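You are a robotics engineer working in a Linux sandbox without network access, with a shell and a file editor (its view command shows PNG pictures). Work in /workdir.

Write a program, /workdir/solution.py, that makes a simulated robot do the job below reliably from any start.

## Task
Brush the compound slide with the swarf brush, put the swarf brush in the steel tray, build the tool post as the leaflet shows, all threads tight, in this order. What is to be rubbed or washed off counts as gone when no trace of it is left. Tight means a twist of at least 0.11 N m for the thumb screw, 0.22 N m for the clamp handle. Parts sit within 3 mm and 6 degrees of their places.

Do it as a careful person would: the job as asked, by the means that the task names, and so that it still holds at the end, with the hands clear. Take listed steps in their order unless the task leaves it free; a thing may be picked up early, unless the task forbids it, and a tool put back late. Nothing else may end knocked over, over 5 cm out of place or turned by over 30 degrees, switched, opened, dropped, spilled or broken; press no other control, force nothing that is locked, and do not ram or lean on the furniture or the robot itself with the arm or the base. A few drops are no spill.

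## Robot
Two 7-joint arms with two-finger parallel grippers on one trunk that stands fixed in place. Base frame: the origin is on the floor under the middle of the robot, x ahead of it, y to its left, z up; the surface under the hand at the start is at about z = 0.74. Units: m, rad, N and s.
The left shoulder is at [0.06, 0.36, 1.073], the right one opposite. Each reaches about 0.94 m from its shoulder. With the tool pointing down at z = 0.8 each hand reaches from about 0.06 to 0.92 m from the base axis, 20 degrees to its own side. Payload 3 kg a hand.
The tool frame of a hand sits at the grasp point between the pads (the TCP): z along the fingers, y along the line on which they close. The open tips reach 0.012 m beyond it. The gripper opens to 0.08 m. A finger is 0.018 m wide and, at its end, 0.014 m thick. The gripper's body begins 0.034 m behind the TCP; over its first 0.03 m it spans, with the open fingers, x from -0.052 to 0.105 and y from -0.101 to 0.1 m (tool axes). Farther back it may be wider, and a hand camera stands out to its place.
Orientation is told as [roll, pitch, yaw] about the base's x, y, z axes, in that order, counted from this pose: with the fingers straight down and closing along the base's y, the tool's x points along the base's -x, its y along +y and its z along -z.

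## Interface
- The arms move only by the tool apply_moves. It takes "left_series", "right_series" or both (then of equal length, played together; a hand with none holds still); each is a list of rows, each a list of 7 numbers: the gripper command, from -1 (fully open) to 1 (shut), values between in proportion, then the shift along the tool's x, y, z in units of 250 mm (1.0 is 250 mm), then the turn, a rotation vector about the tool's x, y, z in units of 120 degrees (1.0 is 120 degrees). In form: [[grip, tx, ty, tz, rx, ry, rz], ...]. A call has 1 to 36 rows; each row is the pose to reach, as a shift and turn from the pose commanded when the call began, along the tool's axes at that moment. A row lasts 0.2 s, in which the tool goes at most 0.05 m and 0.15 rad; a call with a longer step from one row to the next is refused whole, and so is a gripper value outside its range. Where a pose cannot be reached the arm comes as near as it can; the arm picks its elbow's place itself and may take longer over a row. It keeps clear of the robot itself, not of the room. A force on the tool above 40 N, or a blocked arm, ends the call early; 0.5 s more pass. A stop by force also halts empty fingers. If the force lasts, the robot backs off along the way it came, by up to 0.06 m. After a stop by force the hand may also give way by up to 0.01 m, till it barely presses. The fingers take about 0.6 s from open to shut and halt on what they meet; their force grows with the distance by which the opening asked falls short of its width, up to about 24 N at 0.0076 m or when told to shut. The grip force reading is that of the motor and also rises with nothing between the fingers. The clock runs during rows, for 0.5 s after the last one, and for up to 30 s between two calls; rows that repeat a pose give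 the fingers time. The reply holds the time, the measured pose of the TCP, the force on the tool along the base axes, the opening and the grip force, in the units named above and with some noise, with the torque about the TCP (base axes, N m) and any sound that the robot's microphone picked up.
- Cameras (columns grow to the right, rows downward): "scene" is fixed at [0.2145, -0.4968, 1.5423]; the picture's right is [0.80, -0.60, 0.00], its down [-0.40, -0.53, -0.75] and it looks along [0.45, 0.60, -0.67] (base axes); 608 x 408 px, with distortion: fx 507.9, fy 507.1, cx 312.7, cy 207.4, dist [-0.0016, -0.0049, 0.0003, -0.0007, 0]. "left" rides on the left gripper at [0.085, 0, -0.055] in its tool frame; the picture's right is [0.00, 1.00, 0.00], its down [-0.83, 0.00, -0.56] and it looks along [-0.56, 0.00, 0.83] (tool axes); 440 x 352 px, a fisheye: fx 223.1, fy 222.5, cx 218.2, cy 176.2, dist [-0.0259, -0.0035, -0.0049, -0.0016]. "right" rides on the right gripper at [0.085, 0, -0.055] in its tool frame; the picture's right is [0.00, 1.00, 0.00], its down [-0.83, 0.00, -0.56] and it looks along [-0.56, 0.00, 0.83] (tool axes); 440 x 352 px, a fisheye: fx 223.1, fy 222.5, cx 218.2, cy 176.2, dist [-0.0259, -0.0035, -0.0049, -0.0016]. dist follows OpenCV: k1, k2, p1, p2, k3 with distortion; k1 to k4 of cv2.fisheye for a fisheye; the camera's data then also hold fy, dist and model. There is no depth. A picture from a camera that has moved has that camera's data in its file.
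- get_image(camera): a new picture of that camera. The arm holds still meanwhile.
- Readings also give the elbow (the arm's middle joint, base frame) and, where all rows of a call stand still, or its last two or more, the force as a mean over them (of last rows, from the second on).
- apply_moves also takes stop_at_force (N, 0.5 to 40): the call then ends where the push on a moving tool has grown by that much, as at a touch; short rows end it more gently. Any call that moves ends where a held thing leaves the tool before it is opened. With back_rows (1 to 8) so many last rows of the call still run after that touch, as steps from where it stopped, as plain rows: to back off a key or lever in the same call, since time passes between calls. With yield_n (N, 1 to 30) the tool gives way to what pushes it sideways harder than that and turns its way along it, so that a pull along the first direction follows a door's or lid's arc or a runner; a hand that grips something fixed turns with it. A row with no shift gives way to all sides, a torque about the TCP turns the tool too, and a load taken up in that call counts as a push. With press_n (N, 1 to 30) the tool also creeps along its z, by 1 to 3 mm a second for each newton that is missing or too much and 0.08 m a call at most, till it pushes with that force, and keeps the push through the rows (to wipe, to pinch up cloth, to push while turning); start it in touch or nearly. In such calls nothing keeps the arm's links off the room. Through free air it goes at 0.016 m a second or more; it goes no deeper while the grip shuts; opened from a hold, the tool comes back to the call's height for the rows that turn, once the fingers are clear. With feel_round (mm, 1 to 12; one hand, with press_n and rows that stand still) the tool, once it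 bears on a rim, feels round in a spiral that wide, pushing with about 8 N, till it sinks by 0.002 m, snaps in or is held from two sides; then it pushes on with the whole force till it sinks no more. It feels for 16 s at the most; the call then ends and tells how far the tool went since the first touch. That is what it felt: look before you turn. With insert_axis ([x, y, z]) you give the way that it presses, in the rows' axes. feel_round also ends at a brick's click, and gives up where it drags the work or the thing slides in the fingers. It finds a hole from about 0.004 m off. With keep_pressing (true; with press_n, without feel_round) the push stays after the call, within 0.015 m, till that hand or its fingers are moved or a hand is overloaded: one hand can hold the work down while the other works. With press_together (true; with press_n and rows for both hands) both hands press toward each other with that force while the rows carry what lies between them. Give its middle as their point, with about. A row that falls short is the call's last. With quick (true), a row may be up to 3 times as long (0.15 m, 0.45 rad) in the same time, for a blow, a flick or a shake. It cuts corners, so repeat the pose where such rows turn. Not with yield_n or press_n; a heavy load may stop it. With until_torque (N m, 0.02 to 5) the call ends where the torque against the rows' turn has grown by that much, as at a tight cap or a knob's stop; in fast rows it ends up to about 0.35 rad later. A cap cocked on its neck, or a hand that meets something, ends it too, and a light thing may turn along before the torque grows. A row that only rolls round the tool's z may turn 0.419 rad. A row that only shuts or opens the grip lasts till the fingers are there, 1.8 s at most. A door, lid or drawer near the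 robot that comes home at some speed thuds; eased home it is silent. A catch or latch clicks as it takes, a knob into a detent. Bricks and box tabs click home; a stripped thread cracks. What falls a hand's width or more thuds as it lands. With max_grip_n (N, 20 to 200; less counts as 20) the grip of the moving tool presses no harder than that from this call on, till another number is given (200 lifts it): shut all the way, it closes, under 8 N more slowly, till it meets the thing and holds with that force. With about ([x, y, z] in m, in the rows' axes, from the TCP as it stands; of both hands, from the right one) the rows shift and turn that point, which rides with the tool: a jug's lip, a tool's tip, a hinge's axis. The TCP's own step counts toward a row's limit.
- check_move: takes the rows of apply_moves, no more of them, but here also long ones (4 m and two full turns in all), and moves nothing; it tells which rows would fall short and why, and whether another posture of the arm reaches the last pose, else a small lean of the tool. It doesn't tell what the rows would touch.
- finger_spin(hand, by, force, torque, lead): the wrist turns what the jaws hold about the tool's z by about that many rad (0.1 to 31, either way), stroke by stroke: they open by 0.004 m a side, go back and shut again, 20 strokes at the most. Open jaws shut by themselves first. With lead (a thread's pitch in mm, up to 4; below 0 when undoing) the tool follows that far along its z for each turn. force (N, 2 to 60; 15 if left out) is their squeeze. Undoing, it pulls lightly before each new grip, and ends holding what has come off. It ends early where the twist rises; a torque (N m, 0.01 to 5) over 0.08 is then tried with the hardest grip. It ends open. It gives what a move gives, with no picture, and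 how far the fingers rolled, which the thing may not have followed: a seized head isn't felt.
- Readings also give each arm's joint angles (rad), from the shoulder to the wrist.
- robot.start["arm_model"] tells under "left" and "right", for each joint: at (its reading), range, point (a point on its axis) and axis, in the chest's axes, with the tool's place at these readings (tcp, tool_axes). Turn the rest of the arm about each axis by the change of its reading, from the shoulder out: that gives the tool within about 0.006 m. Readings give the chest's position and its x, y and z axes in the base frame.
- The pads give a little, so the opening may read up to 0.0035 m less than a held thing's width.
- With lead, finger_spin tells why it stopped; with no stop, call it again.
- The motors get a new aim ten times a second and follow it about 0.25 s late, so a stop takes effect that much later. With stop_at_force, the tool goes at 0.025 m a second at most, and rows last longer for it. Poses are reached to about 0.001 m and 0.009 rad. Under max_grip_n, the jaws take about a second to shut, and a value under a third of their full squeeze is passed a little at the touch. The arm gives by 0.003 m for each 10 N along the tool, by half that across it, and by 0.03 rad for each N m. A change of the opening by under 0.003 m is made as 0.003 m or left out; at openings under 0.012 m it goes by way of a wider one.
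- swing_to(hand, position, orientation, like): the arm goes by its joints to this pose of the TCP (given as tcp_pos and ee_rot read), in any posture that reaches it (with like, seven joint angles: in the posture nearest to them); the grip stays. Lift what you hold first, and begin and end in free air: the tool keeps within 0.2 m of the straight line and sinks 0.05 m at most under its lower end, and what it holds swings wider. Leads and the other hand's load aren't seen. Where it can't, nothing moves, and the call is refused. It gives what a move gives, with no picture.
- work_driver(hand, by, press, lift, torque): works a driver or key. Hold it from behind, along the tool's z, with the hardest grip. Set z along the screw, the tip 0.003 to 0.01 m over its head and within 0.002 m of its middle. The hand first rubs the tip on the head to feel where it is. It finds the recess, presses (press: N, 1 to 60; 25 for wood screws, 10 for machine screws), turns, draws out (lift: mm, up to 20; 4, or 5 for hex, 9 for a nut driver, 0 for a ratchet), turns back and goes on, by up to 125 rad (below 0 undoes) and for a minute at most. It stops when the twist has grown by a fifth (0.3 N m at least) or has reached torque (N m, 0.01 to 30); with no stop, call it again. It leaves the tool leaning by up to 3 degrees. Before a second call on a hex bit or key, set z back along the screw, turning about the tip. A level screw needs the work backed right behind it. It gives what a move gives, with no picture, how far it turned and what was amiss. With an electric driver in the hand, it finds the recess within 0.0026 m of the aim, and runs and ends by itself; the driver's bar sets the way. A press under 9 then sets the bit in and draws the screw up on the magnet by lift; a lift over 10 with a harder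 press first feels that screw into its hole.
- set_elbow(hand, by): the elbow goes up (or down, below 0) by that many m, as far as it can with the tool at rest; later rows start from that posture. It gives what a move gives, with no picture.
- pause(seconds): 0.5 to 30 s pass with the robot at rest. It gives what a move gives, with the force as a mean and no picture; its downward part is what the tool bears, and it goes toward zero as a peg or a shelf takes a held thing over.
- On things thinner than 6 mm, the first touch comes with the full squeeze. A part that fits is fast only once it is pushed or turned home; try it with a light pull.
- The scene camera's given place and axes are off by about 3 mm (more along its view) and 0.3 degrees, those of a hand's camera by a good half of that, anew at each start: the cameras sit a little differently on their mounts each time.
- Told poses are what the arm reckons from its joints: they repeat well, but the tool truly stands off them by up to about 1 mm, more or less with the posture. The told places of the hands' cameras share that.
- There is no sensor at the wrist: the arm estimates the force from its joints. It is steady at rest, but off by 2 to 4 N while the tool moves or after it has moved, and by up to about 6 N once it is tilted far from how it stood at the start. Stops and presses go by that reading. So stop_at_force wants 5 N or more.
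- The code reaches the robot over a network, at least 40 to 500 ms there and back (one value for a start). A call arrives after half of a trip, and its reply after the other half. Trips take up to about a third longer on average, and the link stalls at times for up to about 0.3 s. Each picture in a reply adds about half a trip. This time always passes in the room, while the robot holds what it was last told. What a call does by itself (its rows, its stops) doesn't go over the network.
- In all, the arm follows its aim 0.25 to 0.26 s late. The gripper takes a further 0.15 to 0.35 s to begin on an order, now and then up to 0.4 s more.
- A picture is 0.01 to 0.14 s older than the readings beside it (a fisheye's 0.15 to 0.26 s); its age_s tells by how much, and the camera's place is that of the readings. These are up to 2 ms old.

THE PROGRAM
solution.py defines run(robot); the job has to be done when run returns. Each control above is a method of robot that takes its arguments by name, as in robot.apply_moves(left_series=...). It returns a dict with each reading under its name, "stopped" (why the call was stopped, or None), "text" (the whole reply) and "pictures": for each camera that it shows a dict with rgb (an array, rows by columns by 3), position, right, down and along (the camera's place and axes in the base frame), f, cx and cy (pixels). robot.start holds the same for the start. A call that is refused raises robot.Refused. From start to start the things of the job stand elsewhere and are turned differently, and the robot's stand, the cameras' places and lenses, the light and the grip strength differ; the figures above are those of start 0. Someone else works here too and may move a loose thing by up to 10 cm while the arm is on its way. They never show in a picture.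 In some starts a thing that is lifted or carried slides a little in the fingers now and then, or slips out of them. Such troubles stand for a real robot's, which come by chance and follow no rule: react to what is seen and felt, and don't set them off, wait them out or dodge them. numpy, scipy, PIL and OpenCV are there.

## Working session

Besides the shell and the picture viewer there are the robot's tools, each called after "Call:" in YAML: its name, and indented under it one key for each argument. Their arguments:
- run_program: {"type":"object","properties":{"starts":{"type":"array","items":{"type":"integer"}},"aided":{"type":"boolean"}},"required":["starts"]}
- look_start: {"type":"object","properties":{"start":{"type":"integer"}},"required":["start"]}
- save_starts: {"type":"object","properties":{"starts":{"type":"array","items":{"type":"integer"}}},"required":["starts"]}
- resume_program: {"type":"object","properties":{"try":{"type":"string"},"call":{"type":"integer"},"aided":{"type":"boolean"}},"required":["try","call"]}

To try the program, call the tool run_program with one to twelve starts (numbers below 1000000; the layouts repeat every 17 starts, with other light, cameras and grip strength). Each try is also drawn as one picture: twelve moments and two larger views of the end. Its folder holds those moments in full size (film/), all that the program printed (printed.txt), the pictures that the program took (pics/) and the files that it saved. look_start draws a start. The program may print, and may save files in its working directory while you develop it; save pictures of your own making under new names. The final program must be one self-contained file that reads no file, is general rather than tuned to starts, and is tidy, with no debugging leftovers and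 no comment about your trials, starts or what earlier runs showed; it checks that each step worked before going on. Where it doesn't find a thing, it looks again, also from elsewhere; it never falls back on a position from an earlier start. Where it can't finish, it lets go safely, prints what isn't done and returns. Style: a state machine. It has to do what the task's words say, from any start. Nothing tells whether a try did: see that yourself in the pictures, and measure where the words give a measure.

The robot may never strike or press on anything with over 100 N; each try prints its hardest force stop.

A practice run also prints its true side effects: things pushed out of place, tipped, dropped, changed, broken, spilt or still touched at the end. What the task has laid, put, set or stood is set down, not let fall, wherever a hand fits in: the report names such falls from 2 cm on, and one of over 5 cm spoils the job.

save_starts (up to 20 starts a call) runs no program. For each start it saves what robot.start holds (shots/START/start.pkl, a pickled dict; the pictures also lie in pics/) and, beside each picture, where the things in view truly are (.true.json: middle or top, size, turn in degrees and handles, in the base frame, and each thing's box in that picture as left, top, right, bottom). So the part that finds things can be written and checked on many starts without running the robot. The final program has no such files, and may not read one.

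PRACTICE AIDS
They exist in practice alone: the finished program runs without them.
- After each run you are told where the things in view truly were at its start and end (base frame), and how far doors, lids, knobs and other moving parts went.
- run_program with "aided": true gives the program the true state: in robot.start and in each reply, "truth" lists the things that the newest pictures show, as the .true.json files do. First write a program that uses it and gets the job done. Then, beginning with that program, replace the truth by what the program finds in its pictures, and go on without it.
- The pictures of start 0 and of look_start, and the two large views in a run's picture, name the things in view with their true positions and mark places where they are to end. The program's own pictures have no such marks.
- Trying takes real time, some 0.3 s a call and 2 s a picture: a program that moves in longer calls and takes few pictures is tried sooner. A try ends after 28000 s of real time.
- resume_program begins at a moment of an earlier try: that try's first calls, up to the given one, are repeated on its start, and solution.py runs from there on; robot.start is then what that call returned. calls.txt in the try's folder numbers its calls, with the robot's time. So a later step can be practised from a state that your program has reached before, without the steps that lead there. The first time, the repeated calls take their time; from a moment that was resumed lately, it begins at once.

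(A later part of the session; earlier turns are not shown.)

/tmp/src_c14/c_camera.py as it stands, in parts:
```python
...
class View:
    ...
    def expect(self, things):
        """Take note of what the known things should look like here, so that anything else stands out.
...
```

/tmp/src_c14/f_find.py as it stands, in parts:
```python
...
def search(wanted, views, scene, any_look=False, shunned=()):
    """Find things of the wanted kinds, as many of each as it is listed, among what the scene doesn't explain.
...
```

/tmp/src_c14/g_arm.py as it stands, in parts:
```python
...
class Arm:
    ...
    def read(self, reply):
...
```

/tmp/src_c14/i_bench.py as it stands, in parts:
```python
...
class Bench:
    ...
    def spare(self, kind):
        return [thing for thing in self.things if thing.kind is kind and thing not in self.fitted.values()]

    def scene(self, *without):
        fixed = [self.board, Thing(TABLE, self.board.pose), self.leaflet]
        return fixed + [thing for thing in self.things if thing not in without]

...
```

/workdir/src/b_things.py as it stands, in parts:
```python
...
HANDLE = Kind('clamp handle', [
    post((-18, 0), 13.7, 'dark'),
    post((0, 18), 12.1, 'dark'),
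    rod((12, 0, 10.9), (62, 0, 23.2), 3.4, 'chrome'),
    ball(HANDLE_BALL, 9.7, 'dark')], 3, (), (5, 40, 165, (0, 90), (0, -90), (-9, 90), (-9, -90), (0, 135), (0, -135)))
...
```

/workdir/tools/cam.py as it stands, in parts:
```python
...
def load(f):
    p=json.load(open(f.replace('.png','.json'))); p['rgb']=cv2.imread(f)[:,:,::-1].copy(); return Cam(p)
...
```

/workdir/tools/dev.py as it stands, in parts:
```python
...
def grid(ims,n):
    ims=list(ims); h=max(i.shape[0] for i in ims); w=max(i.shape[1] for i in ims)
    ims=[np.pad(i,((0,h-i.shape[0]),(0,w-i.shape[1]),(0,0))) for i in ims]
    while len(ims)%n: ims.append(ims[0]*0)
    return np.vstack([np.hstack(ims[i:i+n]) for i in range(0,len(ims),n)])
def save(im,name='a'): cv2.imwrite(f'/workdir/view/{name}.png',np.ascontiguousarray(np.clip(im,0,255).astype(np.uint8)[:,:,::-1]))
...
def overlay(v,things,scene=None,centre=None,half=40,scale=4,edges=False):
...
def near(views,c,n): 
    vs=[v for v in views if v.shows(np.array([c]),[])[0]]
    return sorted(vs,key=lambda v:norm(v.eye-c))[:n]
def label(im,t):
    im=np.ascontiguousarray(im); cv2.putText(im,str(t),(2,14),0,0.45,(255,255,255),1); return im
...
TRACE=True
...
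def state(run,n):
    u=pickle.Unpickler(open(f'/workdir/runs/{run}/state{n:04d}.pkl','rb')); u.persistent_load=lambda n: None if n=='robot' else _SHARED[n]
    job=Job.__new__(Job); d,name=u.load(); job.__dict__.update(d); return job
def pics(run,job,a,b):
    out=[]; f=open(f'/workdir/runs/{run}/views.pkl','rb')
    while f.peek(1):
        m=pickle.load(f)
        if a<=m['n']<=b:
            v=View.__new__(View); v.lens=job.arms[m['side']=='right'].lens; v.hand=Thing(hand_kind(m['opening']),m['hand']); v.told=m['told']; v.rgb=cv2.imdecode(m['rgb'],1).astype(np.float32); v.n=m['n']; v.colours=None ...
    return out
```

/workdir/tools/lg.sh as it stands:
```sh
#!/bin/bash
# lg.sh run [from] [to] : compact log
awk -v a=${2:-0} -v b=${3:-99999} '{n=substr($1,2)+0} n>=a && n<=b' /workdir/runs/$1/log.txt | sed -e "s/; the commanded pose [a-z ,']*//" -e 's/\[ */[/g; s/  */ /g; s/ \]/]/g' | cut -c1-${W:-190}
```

```bash
cd /workdir; export OMP_NUM_THREADS=1 OPENBLAS_NUM_THREADS=1; for r in runs/03[2-9]* runs/04*; do if [ -f $r/log.txt ]; then echo "$(basename $r): $(awk '/====/{s=$4" "$5" "$6} /SETBACK.*(left the tool|slipped in)/{printf "%s%s; ", $1, s}' $r/log.txt | sed 's/real [0-9]*s//g; s/FIT//g') end $(tail -1 $r/log.txt | cut -d' ' -f1)"; fi; done | cut -c1-200; W=200 tools/lg.sh 045_start74 300 600 | grep -A28 "FIT clamp handle" | head -60
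```

```text
032_start40: [438 thumb screw; [869 clamp handle; [1103 clamp handle;  end [1178
032_start41:  end [1003
032_start42:  end [728
032_start45:  end [792
032_start46:  end [725
032_start47: [85 index pin; [194 tool turret;  end [863
032_start48:  end [1042
032_start49: [367SCREW_DOWN thumb screw; [953 spacing collar;  end [1111
033_start37:  end 
033_start39:  end 
033_start57:  end 
033_start65:  end 
034_start37: [458 thumb screw;  end [942
034_start39:  end [1026
034_start57: [540 thumb screw;  end [830
034_start65: [285 red tool; [960 clamp handle;  end [1145
035_start65:  end [955
036_start43:  end [934
036_start44:  end [877
036_start65:  end [1032
036_start74: [686 thumb screw; [1266 spacing collar; [1320 spacing collar; [1397 clamp handle;  end [1643
037_start43:  end [900
037_start50:  end [906
037_start51:  end [868
037_start52: [161 tool turret;  end [849
037_start53: [385 thumb screw;  end [909
037_start54:  end [970
037_start55: [67SECURE ; [217 tool turret; [852 thumb screw;  end [1275
037_start56: [495 thumb screw;  end [1043
038_start56:  end [625
039_start56:  end [603
040_start56:  end [701
042_start59:  end [957
042_start60:  end [928
042_start62:  end [886
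042_start63:  end 
044_start59: [1511 clamp handle;  end [1905
044_start60:  end [2036
044_start63:  end [2139
044_start74: [122BRUSH ; [429 tool turret; [588 blue tool; [1204 thumb screw; [1676 thrust washer;  end [2637
045_start40: [220 clamp handle;  end [520
045_start57: [178 thrust washer;  end [520
045_start65: [206 clamp handle;  end [454
045_start74: [66SECURE index pin; [333 clamp handle;  end [579
[319 688s] ==== FIT clamp handle real 775s
[319 688s] pick clamp handle left cost 4.48 at pick 2.23 flaw 0.4 arrival 1.74 tilt 25.76 grasp [-4.91 3.44 14.64] [0.41 -0.29 -0.87] 28.0 41.1
[326 719s] confirm clamp handle 0.69 0.67 [0.32 0.44 0.63 -0.62 3.33 -0.52]
[326 719s] truth clamp handle err [-0.1 0.5 -0.1] tilt 8/8 yaw -1/-1.0 z 0.779 
[326 719s] pick clamp handle left cost 4.22 at pick 1.41 flaw 0.47 arrival 2.34 tilt 30.63 grasp [-5.92 4.14 13.83] [0.49 -0.35 -0.8] 28.0 41.1
[330 727s] reached [0.13 0.56 -0.26]
[331 728s] grip clamp handle 25.7 for 28.0 [1.3 -0.5 0.8]
[332 730s] drop goal 2.49 [834.62 133.68 866.36] tilt 37.05 run 120 lift 0
[333 734s] !! stopped in row 18 (left hand): the held thing left the tool18 (left hand): the held thing left the tool; the commanded pose is now the measured one
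[333 734s] SETBACK the left arm was held up: stopped in row 18 (left hand): the held thing left the tool
[333 734s] ==== RECOVER clamp handle real 837s
[335 738s] ==== SURVEY clamp handle real 840s
[337 741s] elbow [0.87 0.79 -0.66 1.46 -0.14 0.63 1.08] [0.38 0.68 0. 1.42 -0.76 0.77 1.4]
[338 743s] swung [0.37 0.68 0.01 1.41 -0.77 0.78 1.4] 0.32
[348 762s] elbow [-0.28 0.78 0.81 1.54 -0.82 0.89 -2.35] [0.35 0.6 0. 1.59 -0.13 0.71 -2.71]
[349 764s] swung [0.33 0.6 0.02 1.59 -0.15 0.72 -2.7] 0.3
[366 798s] elbow [-0.01 0.88 0.73 1.3 -0.81 1. -2.28] [0.48 0.74 0. 1.34 -0.17 0.84 -2.57]
[367 800s] swung [0.48 0.74 -0. 1.34 -0.16 0.84 -2.57] 0.67
[371 805s] confirm tray 0.61 0.77 [-0.1 1.16 -0. 0. -0. -0.86]
[371 805s] truth tray 
[371 805s] confirm compound slide 0.63 0.31 [-1.09 -1.96 0. 0. -0. -0.3]
[371 805s] truth compound slide err [-0.5 -0.8 0.2] tilt 0/0 yaw 35/-145.0 z 0.803 
[371 805s] confirm swarf brush 0.67 0.72 [-0.06 -0.49 -0.49 0.17 -0.15 0.08]
[371 805s] truth swarf brush err [-0.2 0.1 -0.2] tilt 1/1 yaw -90/-90.0 z 0.768 
[371 805s] confirm red tool 0.81 0.78 [0.06 0.1 -0.22 -0.02 -0.06 0.09]
[371 805s] truth red tool err [0. 0.6 -0.2] tilt 0/0 yaw 180/90.0 z 0.768 
[371 805s] confirm blue tool 0.78 0.81 [-0.13 0.2 -0.21 0.02 0.03 0.06]
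[371 805s] truth blue tool err [0.6 0.1 -1.2] tilt 0/0 yaw -0/-90.0 z 0.768 
[371 805s] confirm tool turret 0.66 0.35 [-0.22 1.18 -0. 0. 0. -0.2]
--
[371 805s] ==== FIT clamp handle real 900s
[371 805s] drag inf ('left', array([901., 187., 779.]), array([0.87, 0. , -0.5]), array([0., 1., 0.]), array([-31., 6., 0.]))
[371 805s] SETBACK the clamp handle cannot be got at
[371 805s] ==== RECOVER clamp handle real 955s
[373 839s] ==== SURVEY clamp handle real 975s
[404 898s] confirm tray 0.64 0.78 [0.02 0.51 -0.01 0. -0.01 -0.14]
[404 898s] truth tray err [-0.6 -0.4 -0.] tilt 0/0 yaw 180/-90.0 z 0.764 
[404 898s] confirm compound slide 0.65 0.47 [-0.63 0.85 0. 0. 0. -0.21]
[404 898s] truth compound slide err [-1.2 0.2 0.2] tilt 0/0 yaw 35/-145.0 z 0.803 
[404 898s] confirm swarf brush 0.71 0.7 [-0.06 0.52 0.31 -0.1 -0.3 -0.11]
[404 898s] truth swarf brush err [-0.2 0.6 0.] tilt 1/1 yaw -90/-90.0 z 0.768 
[404 898s] confirm red tool 0.83 0.75 [-0.08 0.05 0.04 0.18 -0.01 0.1]
[404 898s] truth red tool err [-0.1 0.6 -0.1] tilt 0/0 yaw -180/90.0 z 0.768 
[404 898s] confirm blue tool 0.75 0.76 [-0.03 -0.16 0.77 -0.01 -0.07 0.02]
[404 898s] truth blue tool err [0.5 -0.1 -0.5] tilt 0/0 yaw -0/-90.0 z 0.768 
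[404 898s] confirm tool turret 0.7 0.31 [0.42 -0.88 -0. 0. 0. 0.38]
[404 898s] truth tool turret err [-0.3 0.1 -0.] tilt 0/0 yaw 35/125.0 z 0.802 
[404 898s] confirm thumb screw 0.78 0.65 [-0.03 0.11 0. -0. -0. 0.04]
[404 898s] truth thumb screw err [0.1 0.6 0.] tilt 80/80 yaw 59/129.0 z 0.762 
[404 898s] confirm thumb screw 0.71 0.58 [0.15 0.23 -0. -0.01 -0.01 0.1]
[404 898s] truth thumb screw err [-0.5 0.5 0.] tilt 80/80 yaw -119/-34.0 z 0.762 
[404 898s] confirm thumb screw 0.68 0.51 [-0.13 0.28 0. 0.01 -0.02 0.05]
[404 898s] truth thumb screw err [-0.2 0. -0.2] tilt 80/80 yaw -143/10.0 z 0.747 
[404 898s] confirm thumb screw 0.71 0.58 [0.16 -0.26 0. 0.04 0.05 1.05]
[404 898s] truth thumb screw err [-0.3 -0.4 0.] tilt 80/80 yaw -130/4.0 z 0.762 
[404 898s] found 15 missing []
[404 898s] ==== FIT clamp handle real 1045s
[404 898s] drag inf ('left', array([895., 183., 780.]), array([0.87, 0. , -0.5]), array([0., 1., 0.]), array([-31., 6., 0.]))
[404 898s] SETBACK the clamp handle cannot be got at
[404 898s] ==== RECOVER clamp handle real 1088s
```

```bash
cd /workdir; export OMP_NUM_THREADS=1 OPENBLAS_NUM_THREADS=1; grep "====" runs/045_start65/log.txt | sed -n 8,16p; cat > /tmp/v.py <<'E'
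exec(open('/workdir/tools/dev.py').read()); TRACE=False
ims=[]
for run,a,n,c in (('045_start74',335,371,(899,145,757)),('045_start65',207,None,(823,151,800))):
    if n is None: n=[int(l[1:].split()[0]) for l in open(f'/workdir/runs/{run}/log.txt') if '==== FIT clamp' in l][1]
    job=state(run,n); vs=pics(run,job,a,n); c=np.array(c,float)
    for v in vs: v.expect(job.bench.scene())
    for v in near(vs,c,4): ims.append(label(overlay(v,job.bench.spare(HANDLE),job.bench.scene(),c,80,2),v.n))
    print([x for x in vs[1].m['truth'] if 'handle' in x['name']])
save(grid(ims,4))
E
python3 /tmp/v.py
```

```text
[158 342s] ==== FIT spacing collar real 391s
[183 400s] ==== FIT clamp handle real 460s
[206 458s] ==== RECOVER clamp handle real 545s
[208 462s] ==== SURVEY clamp handle real 548s
[240 522s] ==== FIT clamp handle real 611s
[240 522s] ==== RECOVER clamp handle real 611s
[242 543s] ==== SURVEY clamp handle real 623s
[275 606s] ==== FIT clamp handle real 689s
[275 606s] ==== RECOVER clamp handle real 689s
[{'name': 'clamp handle', 'centre': [0.899, 0.145, 0.757], 'size': [0.094, 0.028, 0.054], 'yaw': 105.0, 'tilt': 127, 'foot_top_z': [0.726, 0.789]}]
[{'name': 'clamp handle', 'centre': [0.77, 0.146, 0.839], 'size': [0.094, 0.028, 0.054], 'yaw': 105.0, 'tilt': 66, 'foot_top_z': [0.783, 0.894]}]
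```

View /workdir/view/a.png

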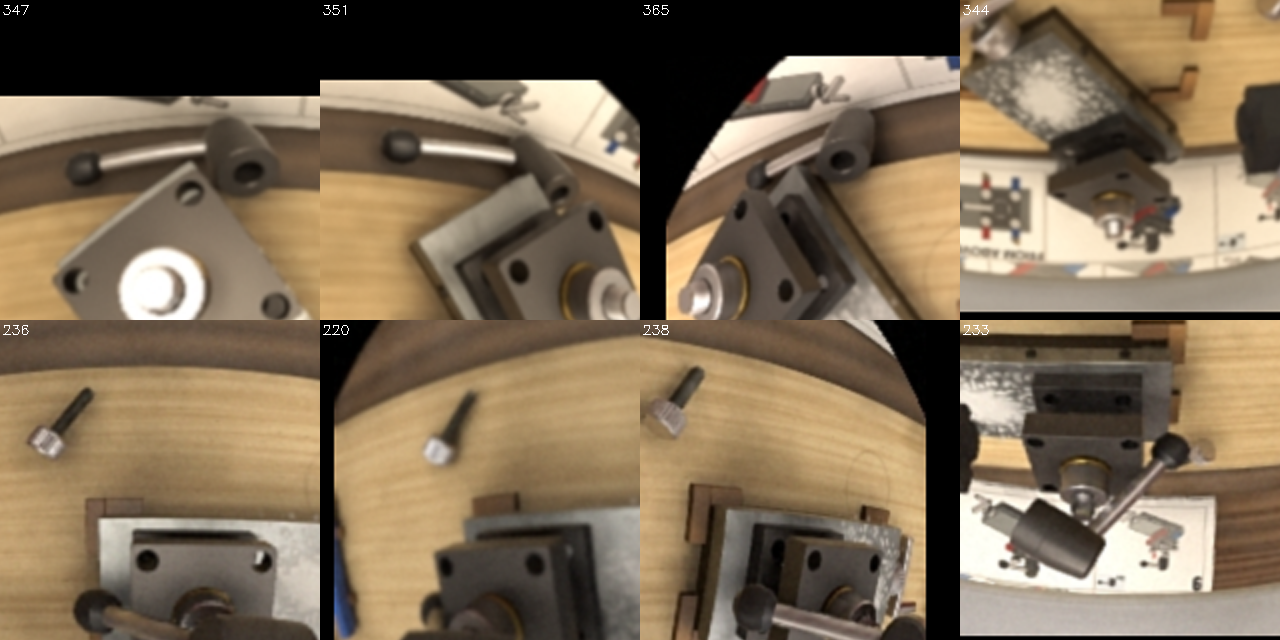

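```bash
cd /workdir; sed -n 88,228p src/f*; sed -n 262,300p src/f*; W=200 tools/lg.sh 045_start65 190 207
```

```text
class Spots:
    """Places just over the table top where several views agree on a look that was not expected."""

    def __init__(self, views, terrain, board):
        xs, ys = np.mgrid[-196:200:2.0, -500:500:2.0]
        self.floor = apply(board.pose, np.dstack([xs, ys, 0 * xs]))
        self.floor[..., 2] = terrain.height(self.floor)
        self.layers = []
        for height in (4, 11, 22, 42):
            points, sights = self.floor + height * UP, []
            for view in views:
                close = np.nonzero(norm(points - view.eye) < 330)
                pixels, reach = view.project(points[close]), norm(points[close] - view.eye)
                sights.append((view, close, pixels, (sample(view.depth, pixels) > reach - 6) * (200 / reach) ** 2))
            self.layers.append(sights)

    def best(self, shape, look):
        """The middles of the patches of this shape's size that have most of the look."""
        maps = []
        for sights in self.layers:
            gained, weight = np.zeros((2, *self.floor.shape[:2]), np.float32)
            for view, close, pixels, weights in sights:
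                gained[close] += weights * sample(view.evidence(look), pixels)
                weight[close] += weights
            maps.append(ndimage.gaussian_filter((gained - 0.3) / (weight + 0.3), 0.2 * np.median(shape.half)))
        merit, spots = np.max(maps, 0) + 0.65, []
        for _ in range({'chrome': 10, 'odd': 10, 'dark': 3, 'brass': 4}.get(look, 1)):
            spot = self.floor[np.unravel_index(merit.argmax(), merit.shape)]
            peak = merit.max()
            if peak <= 0:
                break
            for _ in range(5):
                around = norm((self.floor - spot)[..., :2]) < max(1.2 * shape.half.max(), 10)
                weights = np.maximum(merit[around] - peak / 2, 1e-6)
                spot = weights @ self.floor[around] / weights.sum()
            merit[around] = 0
            spots.append(spot)
        return spots


def tilted(tilt):
    about_y, about_x = tilt if isinstance(tilt, tuple) else (tilt, 0)
    return turn('y', about_y) @ turn('x', about_x)


def orientations(kind):
    """All the ways that a thing may lie, about 15 degrees apart."""
    poses = []
    for tilt in (*kind.rests, *kind.leans):
        upright = tilt in (0, 180)
        headings = np.arange(0, (kind.repeat or 1) if upright else 360, 10 if kind.radius > 45 else 15)
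        poses += [turn('z', angle) @ tilted(tilt) for angle in headings]
    return np.array(poses)


def climb(kind, pose, views, terrain, stride):
    """A pose near this one that the views speak for more."""
    moves = [(x, y, 0, 0, 0, z) for x, y, z in itertools.product((0, -1, 1), repeat=3)]
    if kind.leans:
        moves += [(x * way, y * way, 0, y, -x, 0) for x, y, _ in circle(1, 0.8) for way in (-0.5, 0, 0.5)]
    moves = np.array(moves) * np.repeat([1, 1.5 / kind.radius], 3)
    step = stride
    for _ in range(12):
        poses = np.array([nudged(pose, move * step) for move in moves])
        poses = terrain.settled(kind, poses) if terrain else poses
        best = np.argmax(support(kind, poses, views, 3.75)[0])
        pose, step = poses[best], step if best else step / 2
        if step < stride / 5:
            break
    return pose


def guesses(kind, shape, spot, views, terrain):
    """The few most likely poses of a thing, one shape of which shows at this spot."""
    stride = 1.2 * kind.spacing
    turned = orientations(kind) @ shift(*-shape.pose[:3, 3])
    reach = range(-1, 2) if len(turned) > 60 else range(-2, 3)
    poses = np.array([shift(*spot + (stride * x, stride * y, 0)) @ turned for x in reach for y in reach])
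    poses = terrain.settled(kind, poses.reshape(-1, 4, 4))
    poses = poses[np.argsort(-support(kind, poses, views, 2)[0])]
    chosen = []
    while len(poses) and len(chosen) < 3:
        chosen.append(climb(kind, poses[0], views, terrain, stride / 1.5))
        axis = 2 if kind.repeat == 0 else 0
        poses = poses[angle_between(poses[:, :3, axis], poses[0, :3, axis]) > 28]
    return np.array(chosen)


def level_out(thing, terrain):
    """Put a thing that nearly rests flat on what is under it exactly so; tell whether it does."""
    kind, axis = thing.kind, thing.pose[:3, 2]
    tilt = angle_between(axis, UP)
    tilts = [*kind.rests, *(180 - rest for rest in kind.rests if kind in REVERSIBLE)]
    for rest in tilts:
        if abs(tilt - rest) < min(250 / kind.radius, 15) and (kind is not SCREW or abs(tilt - rest) < 6):
            pose = nudged(thing.pose, np.r_[0, 0, 0, unit(np.cross(UP, axis)) * np.radians(rest - tilt)])
            points = apply(pose, np.concatenate([kind.creases[:, 0], kind.skin[0]]))
            lowest = points[:, 2].min()
            floors = terrain.height(points[points[:, 2] < lowest + 0.7])
            floor = floors[np.argmin(np.abs(floors - lowest))]
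            if abs(floor - lowest) < 3 and np.mean(np.abs(floors - floor) < 1) > 0.3:
                thing.pose = shift(z=floor - lowest) @ pose
                return True
    return False


def stand_up(thing, board):
    """Put a round thing that is nearly upright on one of its stands exactly so; tell whether it is."""
    axis = thing.pose[:3, 2] * (np.sign(thing.pose[2, 2]) if thing.kind in REVERSIBLE else 1)
    for stand in STANDS.get(thing.kind, []) if thing.kind.repeat == 0 and angle_between(axis, UP) < 12 else []:
        off = point_in(board.pose, stand[:3, 3]) - thing.place
        if norm(off) < 3.5:
            thing.pose = nudged(thing.pose, np.r_[0, 0, off[2], np.cross(axis, UP)])
            return True
    return False


def touch_down(thing, board):
    """Put the lowest point of a leaning thing on the board or the table, if it is nearly so; returns that point."""
    points = apply(thing.pose, np.concatenate([thing.kind.creases[:, 0], thing.kind.skin[0]]))
    foot = points[points[:, 2].argmin()]
    gap = min(foot[2] - board.place[2] - (0, TABLE_TOP), key=abs)
    if thing.kind.leans and abs(gap) < 4:
        thing.pose = shift(z=-gap) @ thing.pose
        return shift(*foot - gap * UP)
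    return None


def refine(thing, views, scene, terrain, reaches=(5, 3, 2)):
    """Fit a loose thing to the views; returns how well the edges and the colours bear it out."""
    tilting = 0.6 if thing.kind.leans else 0.04
    outlined = fit({thing: FREE * (1, 1, 0.3, tilting, tilting, 1)}, views, scene, reaches)
    if stand_up(thing, scene[0]) or level_out(thing, terrain):
        outlined = fit({thing: LEVEL}, views, scene, (3, 2))
    elif (foot := touch_down(thing, scene[0])) is not None:
        outlined = fit({thing: pivoting(thing, foot, (8, 8, 0.2, 0.15, 0.15, 0.3))}, views, scene, (3, 2))
    return outlined, *coloured(thing, views)


        ground, reaches = bare if kind.radius > 130 else terrain, (14, 9, 5, 3, 2) if kind.radius > 100 else (5, 3, 2)
        leads = [(shape, spot) for shape in kind.shapes if shape is kind.shapes[0] or shape.form == 'ball'
                 for spot in spots.best(shape, 'odd' if any_look else shape.look)]
        leads += [(None, board.pose @ stand) for stand in STANDS.get(kind, [])]
        for shape, lead in leads:
            best_views = nearest_views(views, lead + 10 * UP if shape else lead[:3, 3], 5)
            poses = guesses(kind, shape, lead, best_views[:3], ground) if shape else on_stand(kind, lead, best_views)
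            gained = support(kind, poses, best_views)[0]
            for pose in poses[gained > max(0.5 * gained.max(), 0)]:
                thing = Thing(kind, pose)
                outlined, gained, share = refine(thing, best_views, scene, terrain, reaches)
                offered(thing, outlined, gained, share)
                twins = [other for other in (*scene, *shunned) if other.kind is kind]
                if convincing(outlined, share) and not any(overlap(thing, twin) for twin in twins):
                    offers.append((gained / share * (share + 0.2) * (outlined - 0.3) ** 2, thing))
    found, missing = [], list(wanted)
    for _, thing in sorted(offers, key=lambda offer: -offer[0]):
        if thing.kind in missing and not any(overlap(thing, other) or overlap(other, thing) for other in found):
            found.append(thing)
            missing.remove(thing.kind)
    return found


def best_rectangle(views, shade, face, poses):
    """The pose at which a block's upper face has most of a shade within its rim, as against just outside it."""
    points, _, first, second = face.creases(45).transpose(1, 0, 2)
    upper = np.maximum(first @ face.pose[:3, 2], second @ face.pose[:3, 2]) > 0.9
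    points, outward = points[upper], (first + second - face.pose[:3, 2])[upper]
    contrast = 0
    for view in views:
        image = cv2.GaussianBlur(view.rgb @ np.float32(shade), (0, 0), 2.5)
        inner, outer = (sample(image, view.project(apply(poses, points + side * outward))) for side in (-14, 14))
        contrast = contrast + np.clip(inner - outer, -20, 60).mean(1)
    return poses[np.argmax(contrast)], contrast.max() / len(views)


def spread_over(xs, ys, height, headings):
    places = np.array([shift(x, y, height) for x in xs for y in ys])
    return (places[:, None] @ np.array([turn('z', angle) for angle in headings])).reshape(-1, 4, 4)
[191 426s] confirm clamp handle 0.66 0.63 [0.55 -0.06 0.39 -0.19 1.47 -0.41]
[191 426s] truth clamp handle err [0.5 0.3 0.2] tilt 5/5 yaw -0/0.0 z 0.78 
[191 426s] pick clamp handle right cost 3.47 at pick 0.31 flaw 0.11 arrival 3.04 tilt 25.04 grasp [-5.25 0. 13.34] [0.5 0. -0.87] 28.0 41.1
[195 434s] reached [-0.23 -0.34 -0.17]
[196 436s] grip clamp handle 26.9 for 28.0 [0.8 1. -1.]
[197 437s] drop goal 3.19 [770.22 135.66 866.38] tilt 30.04 run 60 lift 0
[199 442s] hold clamp handle points 88 kept 0.23 slid 0.23 [-0.36 0.19 -0.43] opening 26.9
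[199 442s] truth clamp handle err [0.4 1. 0.9] tilt 0/1 yaw 60/60.0 z 0.892 
[199 442s] confirm compound slide 0.65 0.74 [0.62 -0.26 -0. -0. -0. -0.1]
[199 442s] truth compound slide err [0.7 1.4 0.2] tilt 0/0 yaw 90/-90.0 z 0.803 
[201 448s] sank stopped in row 14 [-0.36 0.14 0.46] [-0.5 -2.5 -4.] 26.6
[202 450s] stroke 0.6 60 60.16 force [-1.4 1.1 -5.4] 
[202 450s] torque [0.43 -0.12 0.14] [0.22 -0.07 0.08] opening 26.6
[203 453s] pulled False 4.91 [-0.6 3.2 -10.3]
[204 456s] lag [0.1 -0.1 -4.6 -0. 0. -0.]
[205 457s] drop goal 3.1 [770.84 135.4 866.37] tilt 30.01 run 60 lift 0
[206 458s] !! stopped in row 4 (right hand): the held thing left the tool4 (right hand): the held thing left the tool; the commanded pose is now the measured one
[206 458s] SETBACK the right arm was held up: stopped in row 4 (right hand): the held thing left the tool
[206 458s] ==== RECOVER clamp handle real 545s
```

```bash
cd /workdir; export OMP_NUM_THREADS=1 OPENBLAS_NUM_THREADS=1; grep -h "pulled False" runs/0[34]*/log.txt | cut -c1-80; cat > /tmp/hd.py <<'E'
import pickle,re,numpy as np
for run,n in (('032_start40',869),('032_start40',1103),('034_start65',960),('036_start74',1397),('044_start59',1511),('045_start40',220),('045_start65',206),('045_start65',400),('045_start74',333)):
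    try: f=open(f'/workdir/runs/{run}/views.pkl','rb')
    except Exception as e: print(run,'none'); continue
    got=None
    while True:
        try: v=pickle.load(f)
        except Exception: break
        if v['n']>n:
            x=[x for x in v['truth'] or [] if 'handle' in x['name']]
            if x: got=x[0]; break
    L=[l.strip()[:150] for l in open(f'/workdir/runs/{run}/log.txt') if l[0]=='[' and n-5<=int(l[1:].split()[0])<=n and re.search('grip |sank|pulled|drop |!!|pick ',l)]
    print(run,n,got and (got['centre'],got['yaw'],got['tilt'])); print('   ','\n    '.join(re.sub(' +',' ',l)[:110] for l in L[-3:]))
E
python3 /tmp/hd.py
```

```text
[702 1643s] pulled False 1.31 [ 1.6  0.6 -2.8]
[711 1664s] pulled False 1.34 [ 0.8 -0.1 -2.4]
[784 1784s] pulled False 2.85 [-2.4 -2.3 -4.3]
[899 2072s] pulled False 0.92 [ 0.  -0.9 -3.3]
[203 453s] pulled False 4.91 [ -0.6   3.2 -10.3]
032_start40 869 ([0.806, -0.168, 0.771], 40.0, 113)
    [868 2173s] grip clamp handle 25.9 for 28.0 [-0.2 -0.9 0.7]
    [869 2175s] !! stopped in row 6 (left hand): the held thing left the tool; the commanded pose is now the measu
032_start40 1103 ([0.879, 0.076, 0.868], -16.0, 0)
    [1102 2807s] grip clamp handle 27.0 for 28.0 [ 0.2 -5. 2.2]
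    [1103 2809s] !! stopped in row 7 (left hand): the held thing left the tool; the commanded pose is now the meas
034_start65 960 ([0.81, -0.16, 0.77], -1.0, 32)
    [959 2102s] grip clamp handle 26.6 for 28.0 [-1.7 -2.4 0.6]
    [960 2103s] !! stopped in row 6 (right hand): the held thing left the tool; the commanded pose is now the meas
036_start74 1397 ([0.899, 0.156, 0.765], 104.0, 133)
    [1396 3168s] sank stopped in row 5 ( [ 0.02 -0.46 12.44] [ 0.7 -0.4 1.5] 23.1
    [1396 3168s] drop goal 2.11 [832.49 131.99 866.28] tilt 37.06 run 120 lift 0
    [1397 3169s] !! stopped in row 2 (left hand): the held thing left the tool; the commanded pose is now the meas
044_start59 1511 ([0.811, -0.164, 0.77], -7.0, 32)
    [1510 3359s] grip clamp handle 26.6 for 28.0 [-1.9 -0.1 -1.1]
    [1511 3360s] !! stopped in row 6 (right hand): the held thing left the tool; the commanded pose is now the mea
045_start40 220 ([0.805, -0.167, 0.767], 46.0, 90)
    [219 566s] grip clamp handle 26.2 for 28.0 [-1.7 -1.3 -0.6]
    [220 568s] !! stopped in row 6 (left hand): the held thing left the tool; the commanded pose is now the measur
045_start65 206 ([0.77, 0.146, 0.839], 105.0, 66)
    [203 453s] pulled False 4.91 [ -0.6 3.2 -10.3]
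    [205 457s] drop goal 3.1 [770.84 135.4 866.37] tilt 30.01 run 60 lift 0
    [206 458s] !! stopped in row 4 (right hand): the held thing left the tool; the commanded pose is now the measu
045_start65 400 ([0.823, 0.151, 0.8], 108.0, 95)
    
045_start74 333 ([0.899, 0.145, 0.757], 105.0, 127)
    [331 728s] grip clamp handle 25.7 for 28.0 [ 1.3 -0.5 0.8]
    [332 730s] drop goal 2.49 [834.62 133.68 866.36] tilt 37.05 run 120 lift 0
    [333 734s] !! stopped in row 18 (left hand): the held thing left the tool; the commanded pose is now the measu
```

```bash
cd /workdir; cat > /tmp/hg.py <<'E'
import re,glob,numpy as np
rows=[]
for f in sorted(glob.glob('/workdir/runs/0[34]*/log.txt')):
    L=open(f).read().split('\n'); g=None
    for i,l in enumerate(L):
        m=re.search(r'pick clamp handle.*grasp \[(.*?)\] \[(.*?)\] (\S+)',l)
        if m: g=(np.array(m[1].split(),float),np.array(m[2].split(),float),float(m[3]))
        m=re.search(r'grip clamp handle (\S+) for 28',l)
        if m and g is not None:
            p,z,w=g; t=np.arccos(-z[2]); low=p[2]-11.4*np.cos(t)-8.5*np.sin(t)
            # lowest pad point on the hub axis
            r=np.hypot(*p[:2])*np.sign(-(p[:2]@z[:2])); zs=np.arange(-18,18,.25); a=r*np.sin(t)-(zs-p[2])*np.cos(t); b=r*np.cos(t)+(zs-p[2])*np.sin(t); ok=(abs(a-2.9)<8.5)&(abs(b)<8.5)
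            lost=any('left the tool' in x for x in L[i+1:i+5])
            rows.append((zs[ok].min(),zs[ok].max(),np.degrees(t),float(m[1]),lost,f.split('/')[-2]))
for r in sorted(rows): print('%.1f..%.1f t%.0f open %.1f'%r[:4],'LOST' if r[4] else '',r[5][:3]+r[5][-2:],end=' | ')
E
python3 /tmp/hg.py
```

```text
-18.0..-4.5 t90 open 27.3  03241 | -18.0..-4.5 t90 open 27.5  03240 | -14.5..-3.0 t60 open 27.3  03247 | -14.5..-3.0 t60 open 27.4  04262 | -14.0..5.5 t60 open 27.5  03245 | -14.0..5.5 t60 open 27.8  03241 | -13.8..2.5 t52 open 27.3  04540 | -12.0..4.8 t0 open 27.8  03437 | -12.0..4.8 t0 open 27.8  03754 | -12.0..5.5 t60 open 27.8  03240 | -9.0..5.5 t60 open 27.7  03249 | -3.5..9.8 t37 open 26.9  04474 | -3.5..12.8 t30 open 27.5  03465 | -2.5..17.0 t30 open 27.0  03439 | -2.0..16.0 t20 open 27.1  03643 | -2.0..16.0 t20 open 27.1  03743 | 0.0..17.8 t30 open 26.8  03248 | 0.0..17.8 t30 open 27.2  04259 | 0.2..17.8 t20 open 26.9  03246 | 1.5..17.8 t30 open 26.8  03135 | 1.5..17.8 t30 open 26.9  030t5 | 1.5..17.8 t30 open 26.9  03242 | 1.5..17.8 t30 open 26.9  03750 | 1.5..17.8 t30 open 26.9  03751 | 1.5..17.8 t30 open 27.0  03138 | 1.5..17.8 t30 open 27.0  03644 | 1.5..17.8 t30 open 27.2  04459 | 1.8..17.8 t20 open 26.9  03136 | 3.2..17.8 t30 open 26.6  03134 | 3.2..17.8 t30 open 26.6 LOST 03465 | 3.2..17.8 t30 open 26.6 LOST 04459 | 3.2..17.8 t30 open 26.9  04565 | 3.2..17.8 t30 open 27.0 LOST 03240 | 3.5..17.8 t20 open 26.3  03753 | 5.0..17.8 t30 open 26.2  03665 | 5.0..17.8 t37 open 25.7  03674 | 5.0..17.8 t37 open 25.7  04557 | 5.0..17.8 t37 open 25.7 LOST 04574 | 5.0..17.8 t37 open 25.9 LOST 03240 | 5.5..17.8 t37 open 26.2 LOST 04540 | 
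```

```bash
cd /workdir; cat > /tmp/hg2.py <<'E'
import re,glob,numpy as np,collections
rows=collections.defaultdict(lambda:[0,0,[],[]])
for f in sorted(glob.glob('/workdir/runs/0[34]*/log.txt')):
    L=open(f).read().split('\n'); g=None; cur=None
    for i,l in enumerate(L):
        m=re.search(r'pick (.*?) (?:left|right) cost.*flaw (\S+).*grasp \[(.*?)\] \[(.*?)\] (\S+)',l)
        if m: g=(m[1],np.array(m[3].split(),float),np.array(m[4].split(),float),float(m[5])); cur=None
        m=re.search(r'grip (.*) (\S+) for ',l)
        if m and g is not None and m[1]==g[0]:
            n,p,z,w=g; t=np.degrees(np.arccos(-z[2]))
            a={'tool turret':(0,0,14)}.get(n,(0,0,0))
            if 'tool' in n and 'turret' not in n or 'brush' in n: d=p[2]/max(-z[2],.3)
            else: d=-(p-a)@z
            cur=(n if 'tool' not in n or 'turret' in n else 'tool',w,int(min(t,180-t)//31)*30,int(round(d/2.5)*2.5)); rows[cur][0]+=1; rows[cur][3].append(float(m[2]))
        if cur and re.search('SETBACK.*(left the tool|slipped in|given way)',l): rows[cur][1]+=1; rows[cur][2].append(f.split('/')[-2][1:3]+'_'+f.split('/')[-2][-2:]+':'+(re.search(r'row (\d+)',l) or [0,'g' if 'given' in l else 's'])[1]); cur=None
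        if '====' in l: cur=None
last=None
for k in sorted(rows):
    if k[0]=='clamp handle': continue
    if k[:2]!=last: print('\n',*k[:2],end=': '); last=k[:2]
    print(f't{k[2]} d{k[3]} {rows[k][1]}/{rows[k][0]} o{np.median(rows[k][3]):.1f}',*rows[k][2],end=' | ')
E
python3 /tmp/hg2.py
```

```text
 centre sleeve 20.0: t0 d17 0/23 o19.2 | t0 d20 0/1 o19.2 | t0 d22 0/14 o19.2 | t30 d7 0/2 o19.4 | t30 d12 0/1 o19.1 | 
 index pin 8.0: t0 d10 0/2 o6.8 | t0 d15 2/21 o6.6 32_47:6 34_65:g | t0 d17 1/30 o6.6 45_74:g | t30 d12 0/6 o6.5 | t30 d15 0/1 o6.1 | t60 d10 0/1 o6.7 | 
 spacing collar 24.0: t0 d7 0/19 o23.0 | t0 d10 3/15 o23.0 32_49:11 36_74:7 36_74:7 | t0 d12 0/3 o22.7 | t0 d15 0/1 o23.0 | t30 d10 0/9 o23.0 | t30 d12 0/3 o22.9 | 
 swarf brush 17.8: t0 d10 1/27 o17.2 44_74:5 | t0 d12 0/15 o17.0 | 
 thrust washer 26.0: t0 d5 0/6 o24.8 | t0 d7 1/57 o24.6 44_74:9 | t0 d10 2/47 o24.7 31_38:5 45_57:9 | 
 thumb screw 7.5: t30 d22 0/4 o6.1 | t60 d10 0/1 o5.9 | 
 thumb screw 12.0: t60 d17 1/10 o10.9 37_55:6 | 
 thumb screw 18.0: t0 d0 0/7 o17.0 | t0 d2 2/27 o16.9 37_56:9 44_74:6 | t0 d5 0/3 o16.8 | t0 d7 0/3 o16.8 | t0 d10 1/3 o16.6 31_38:6 | t0 d12 0/1 o18.5 | t30 d5 1/2 o16.9 37_55:7 | t30 d7 4/91 o16.8 32_40:4 36_74:6 37_53:6 45_74:6 | t30 d10 3/51 o16.6 31_38:5 32_49:g 34_37:4 | t30 d12 1/5 o16.1 34_57:6 | t60 d7 0/7 o16.6 | t60 d10 0/23 o16.5 | 
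 thumb screw 44.0: t60 d7 1/4 o41.4 31_38:17 | t60 d10 0/4 o10.8 | 
 tool 12.0: t0 d5 0/8 o11.8 | t0 d7 2/46 o11.8 34_65:3 44_74:9 | t0 d10 0/13 o11.8 | t0 d12 0/11 o11.5 | 
 tool turret 58.0: t0 d7 4/38 o57.6 32_47:3 37_52:4 37_55:6 44_74:5 | t0 d10 0/6 o57.5 | 
```

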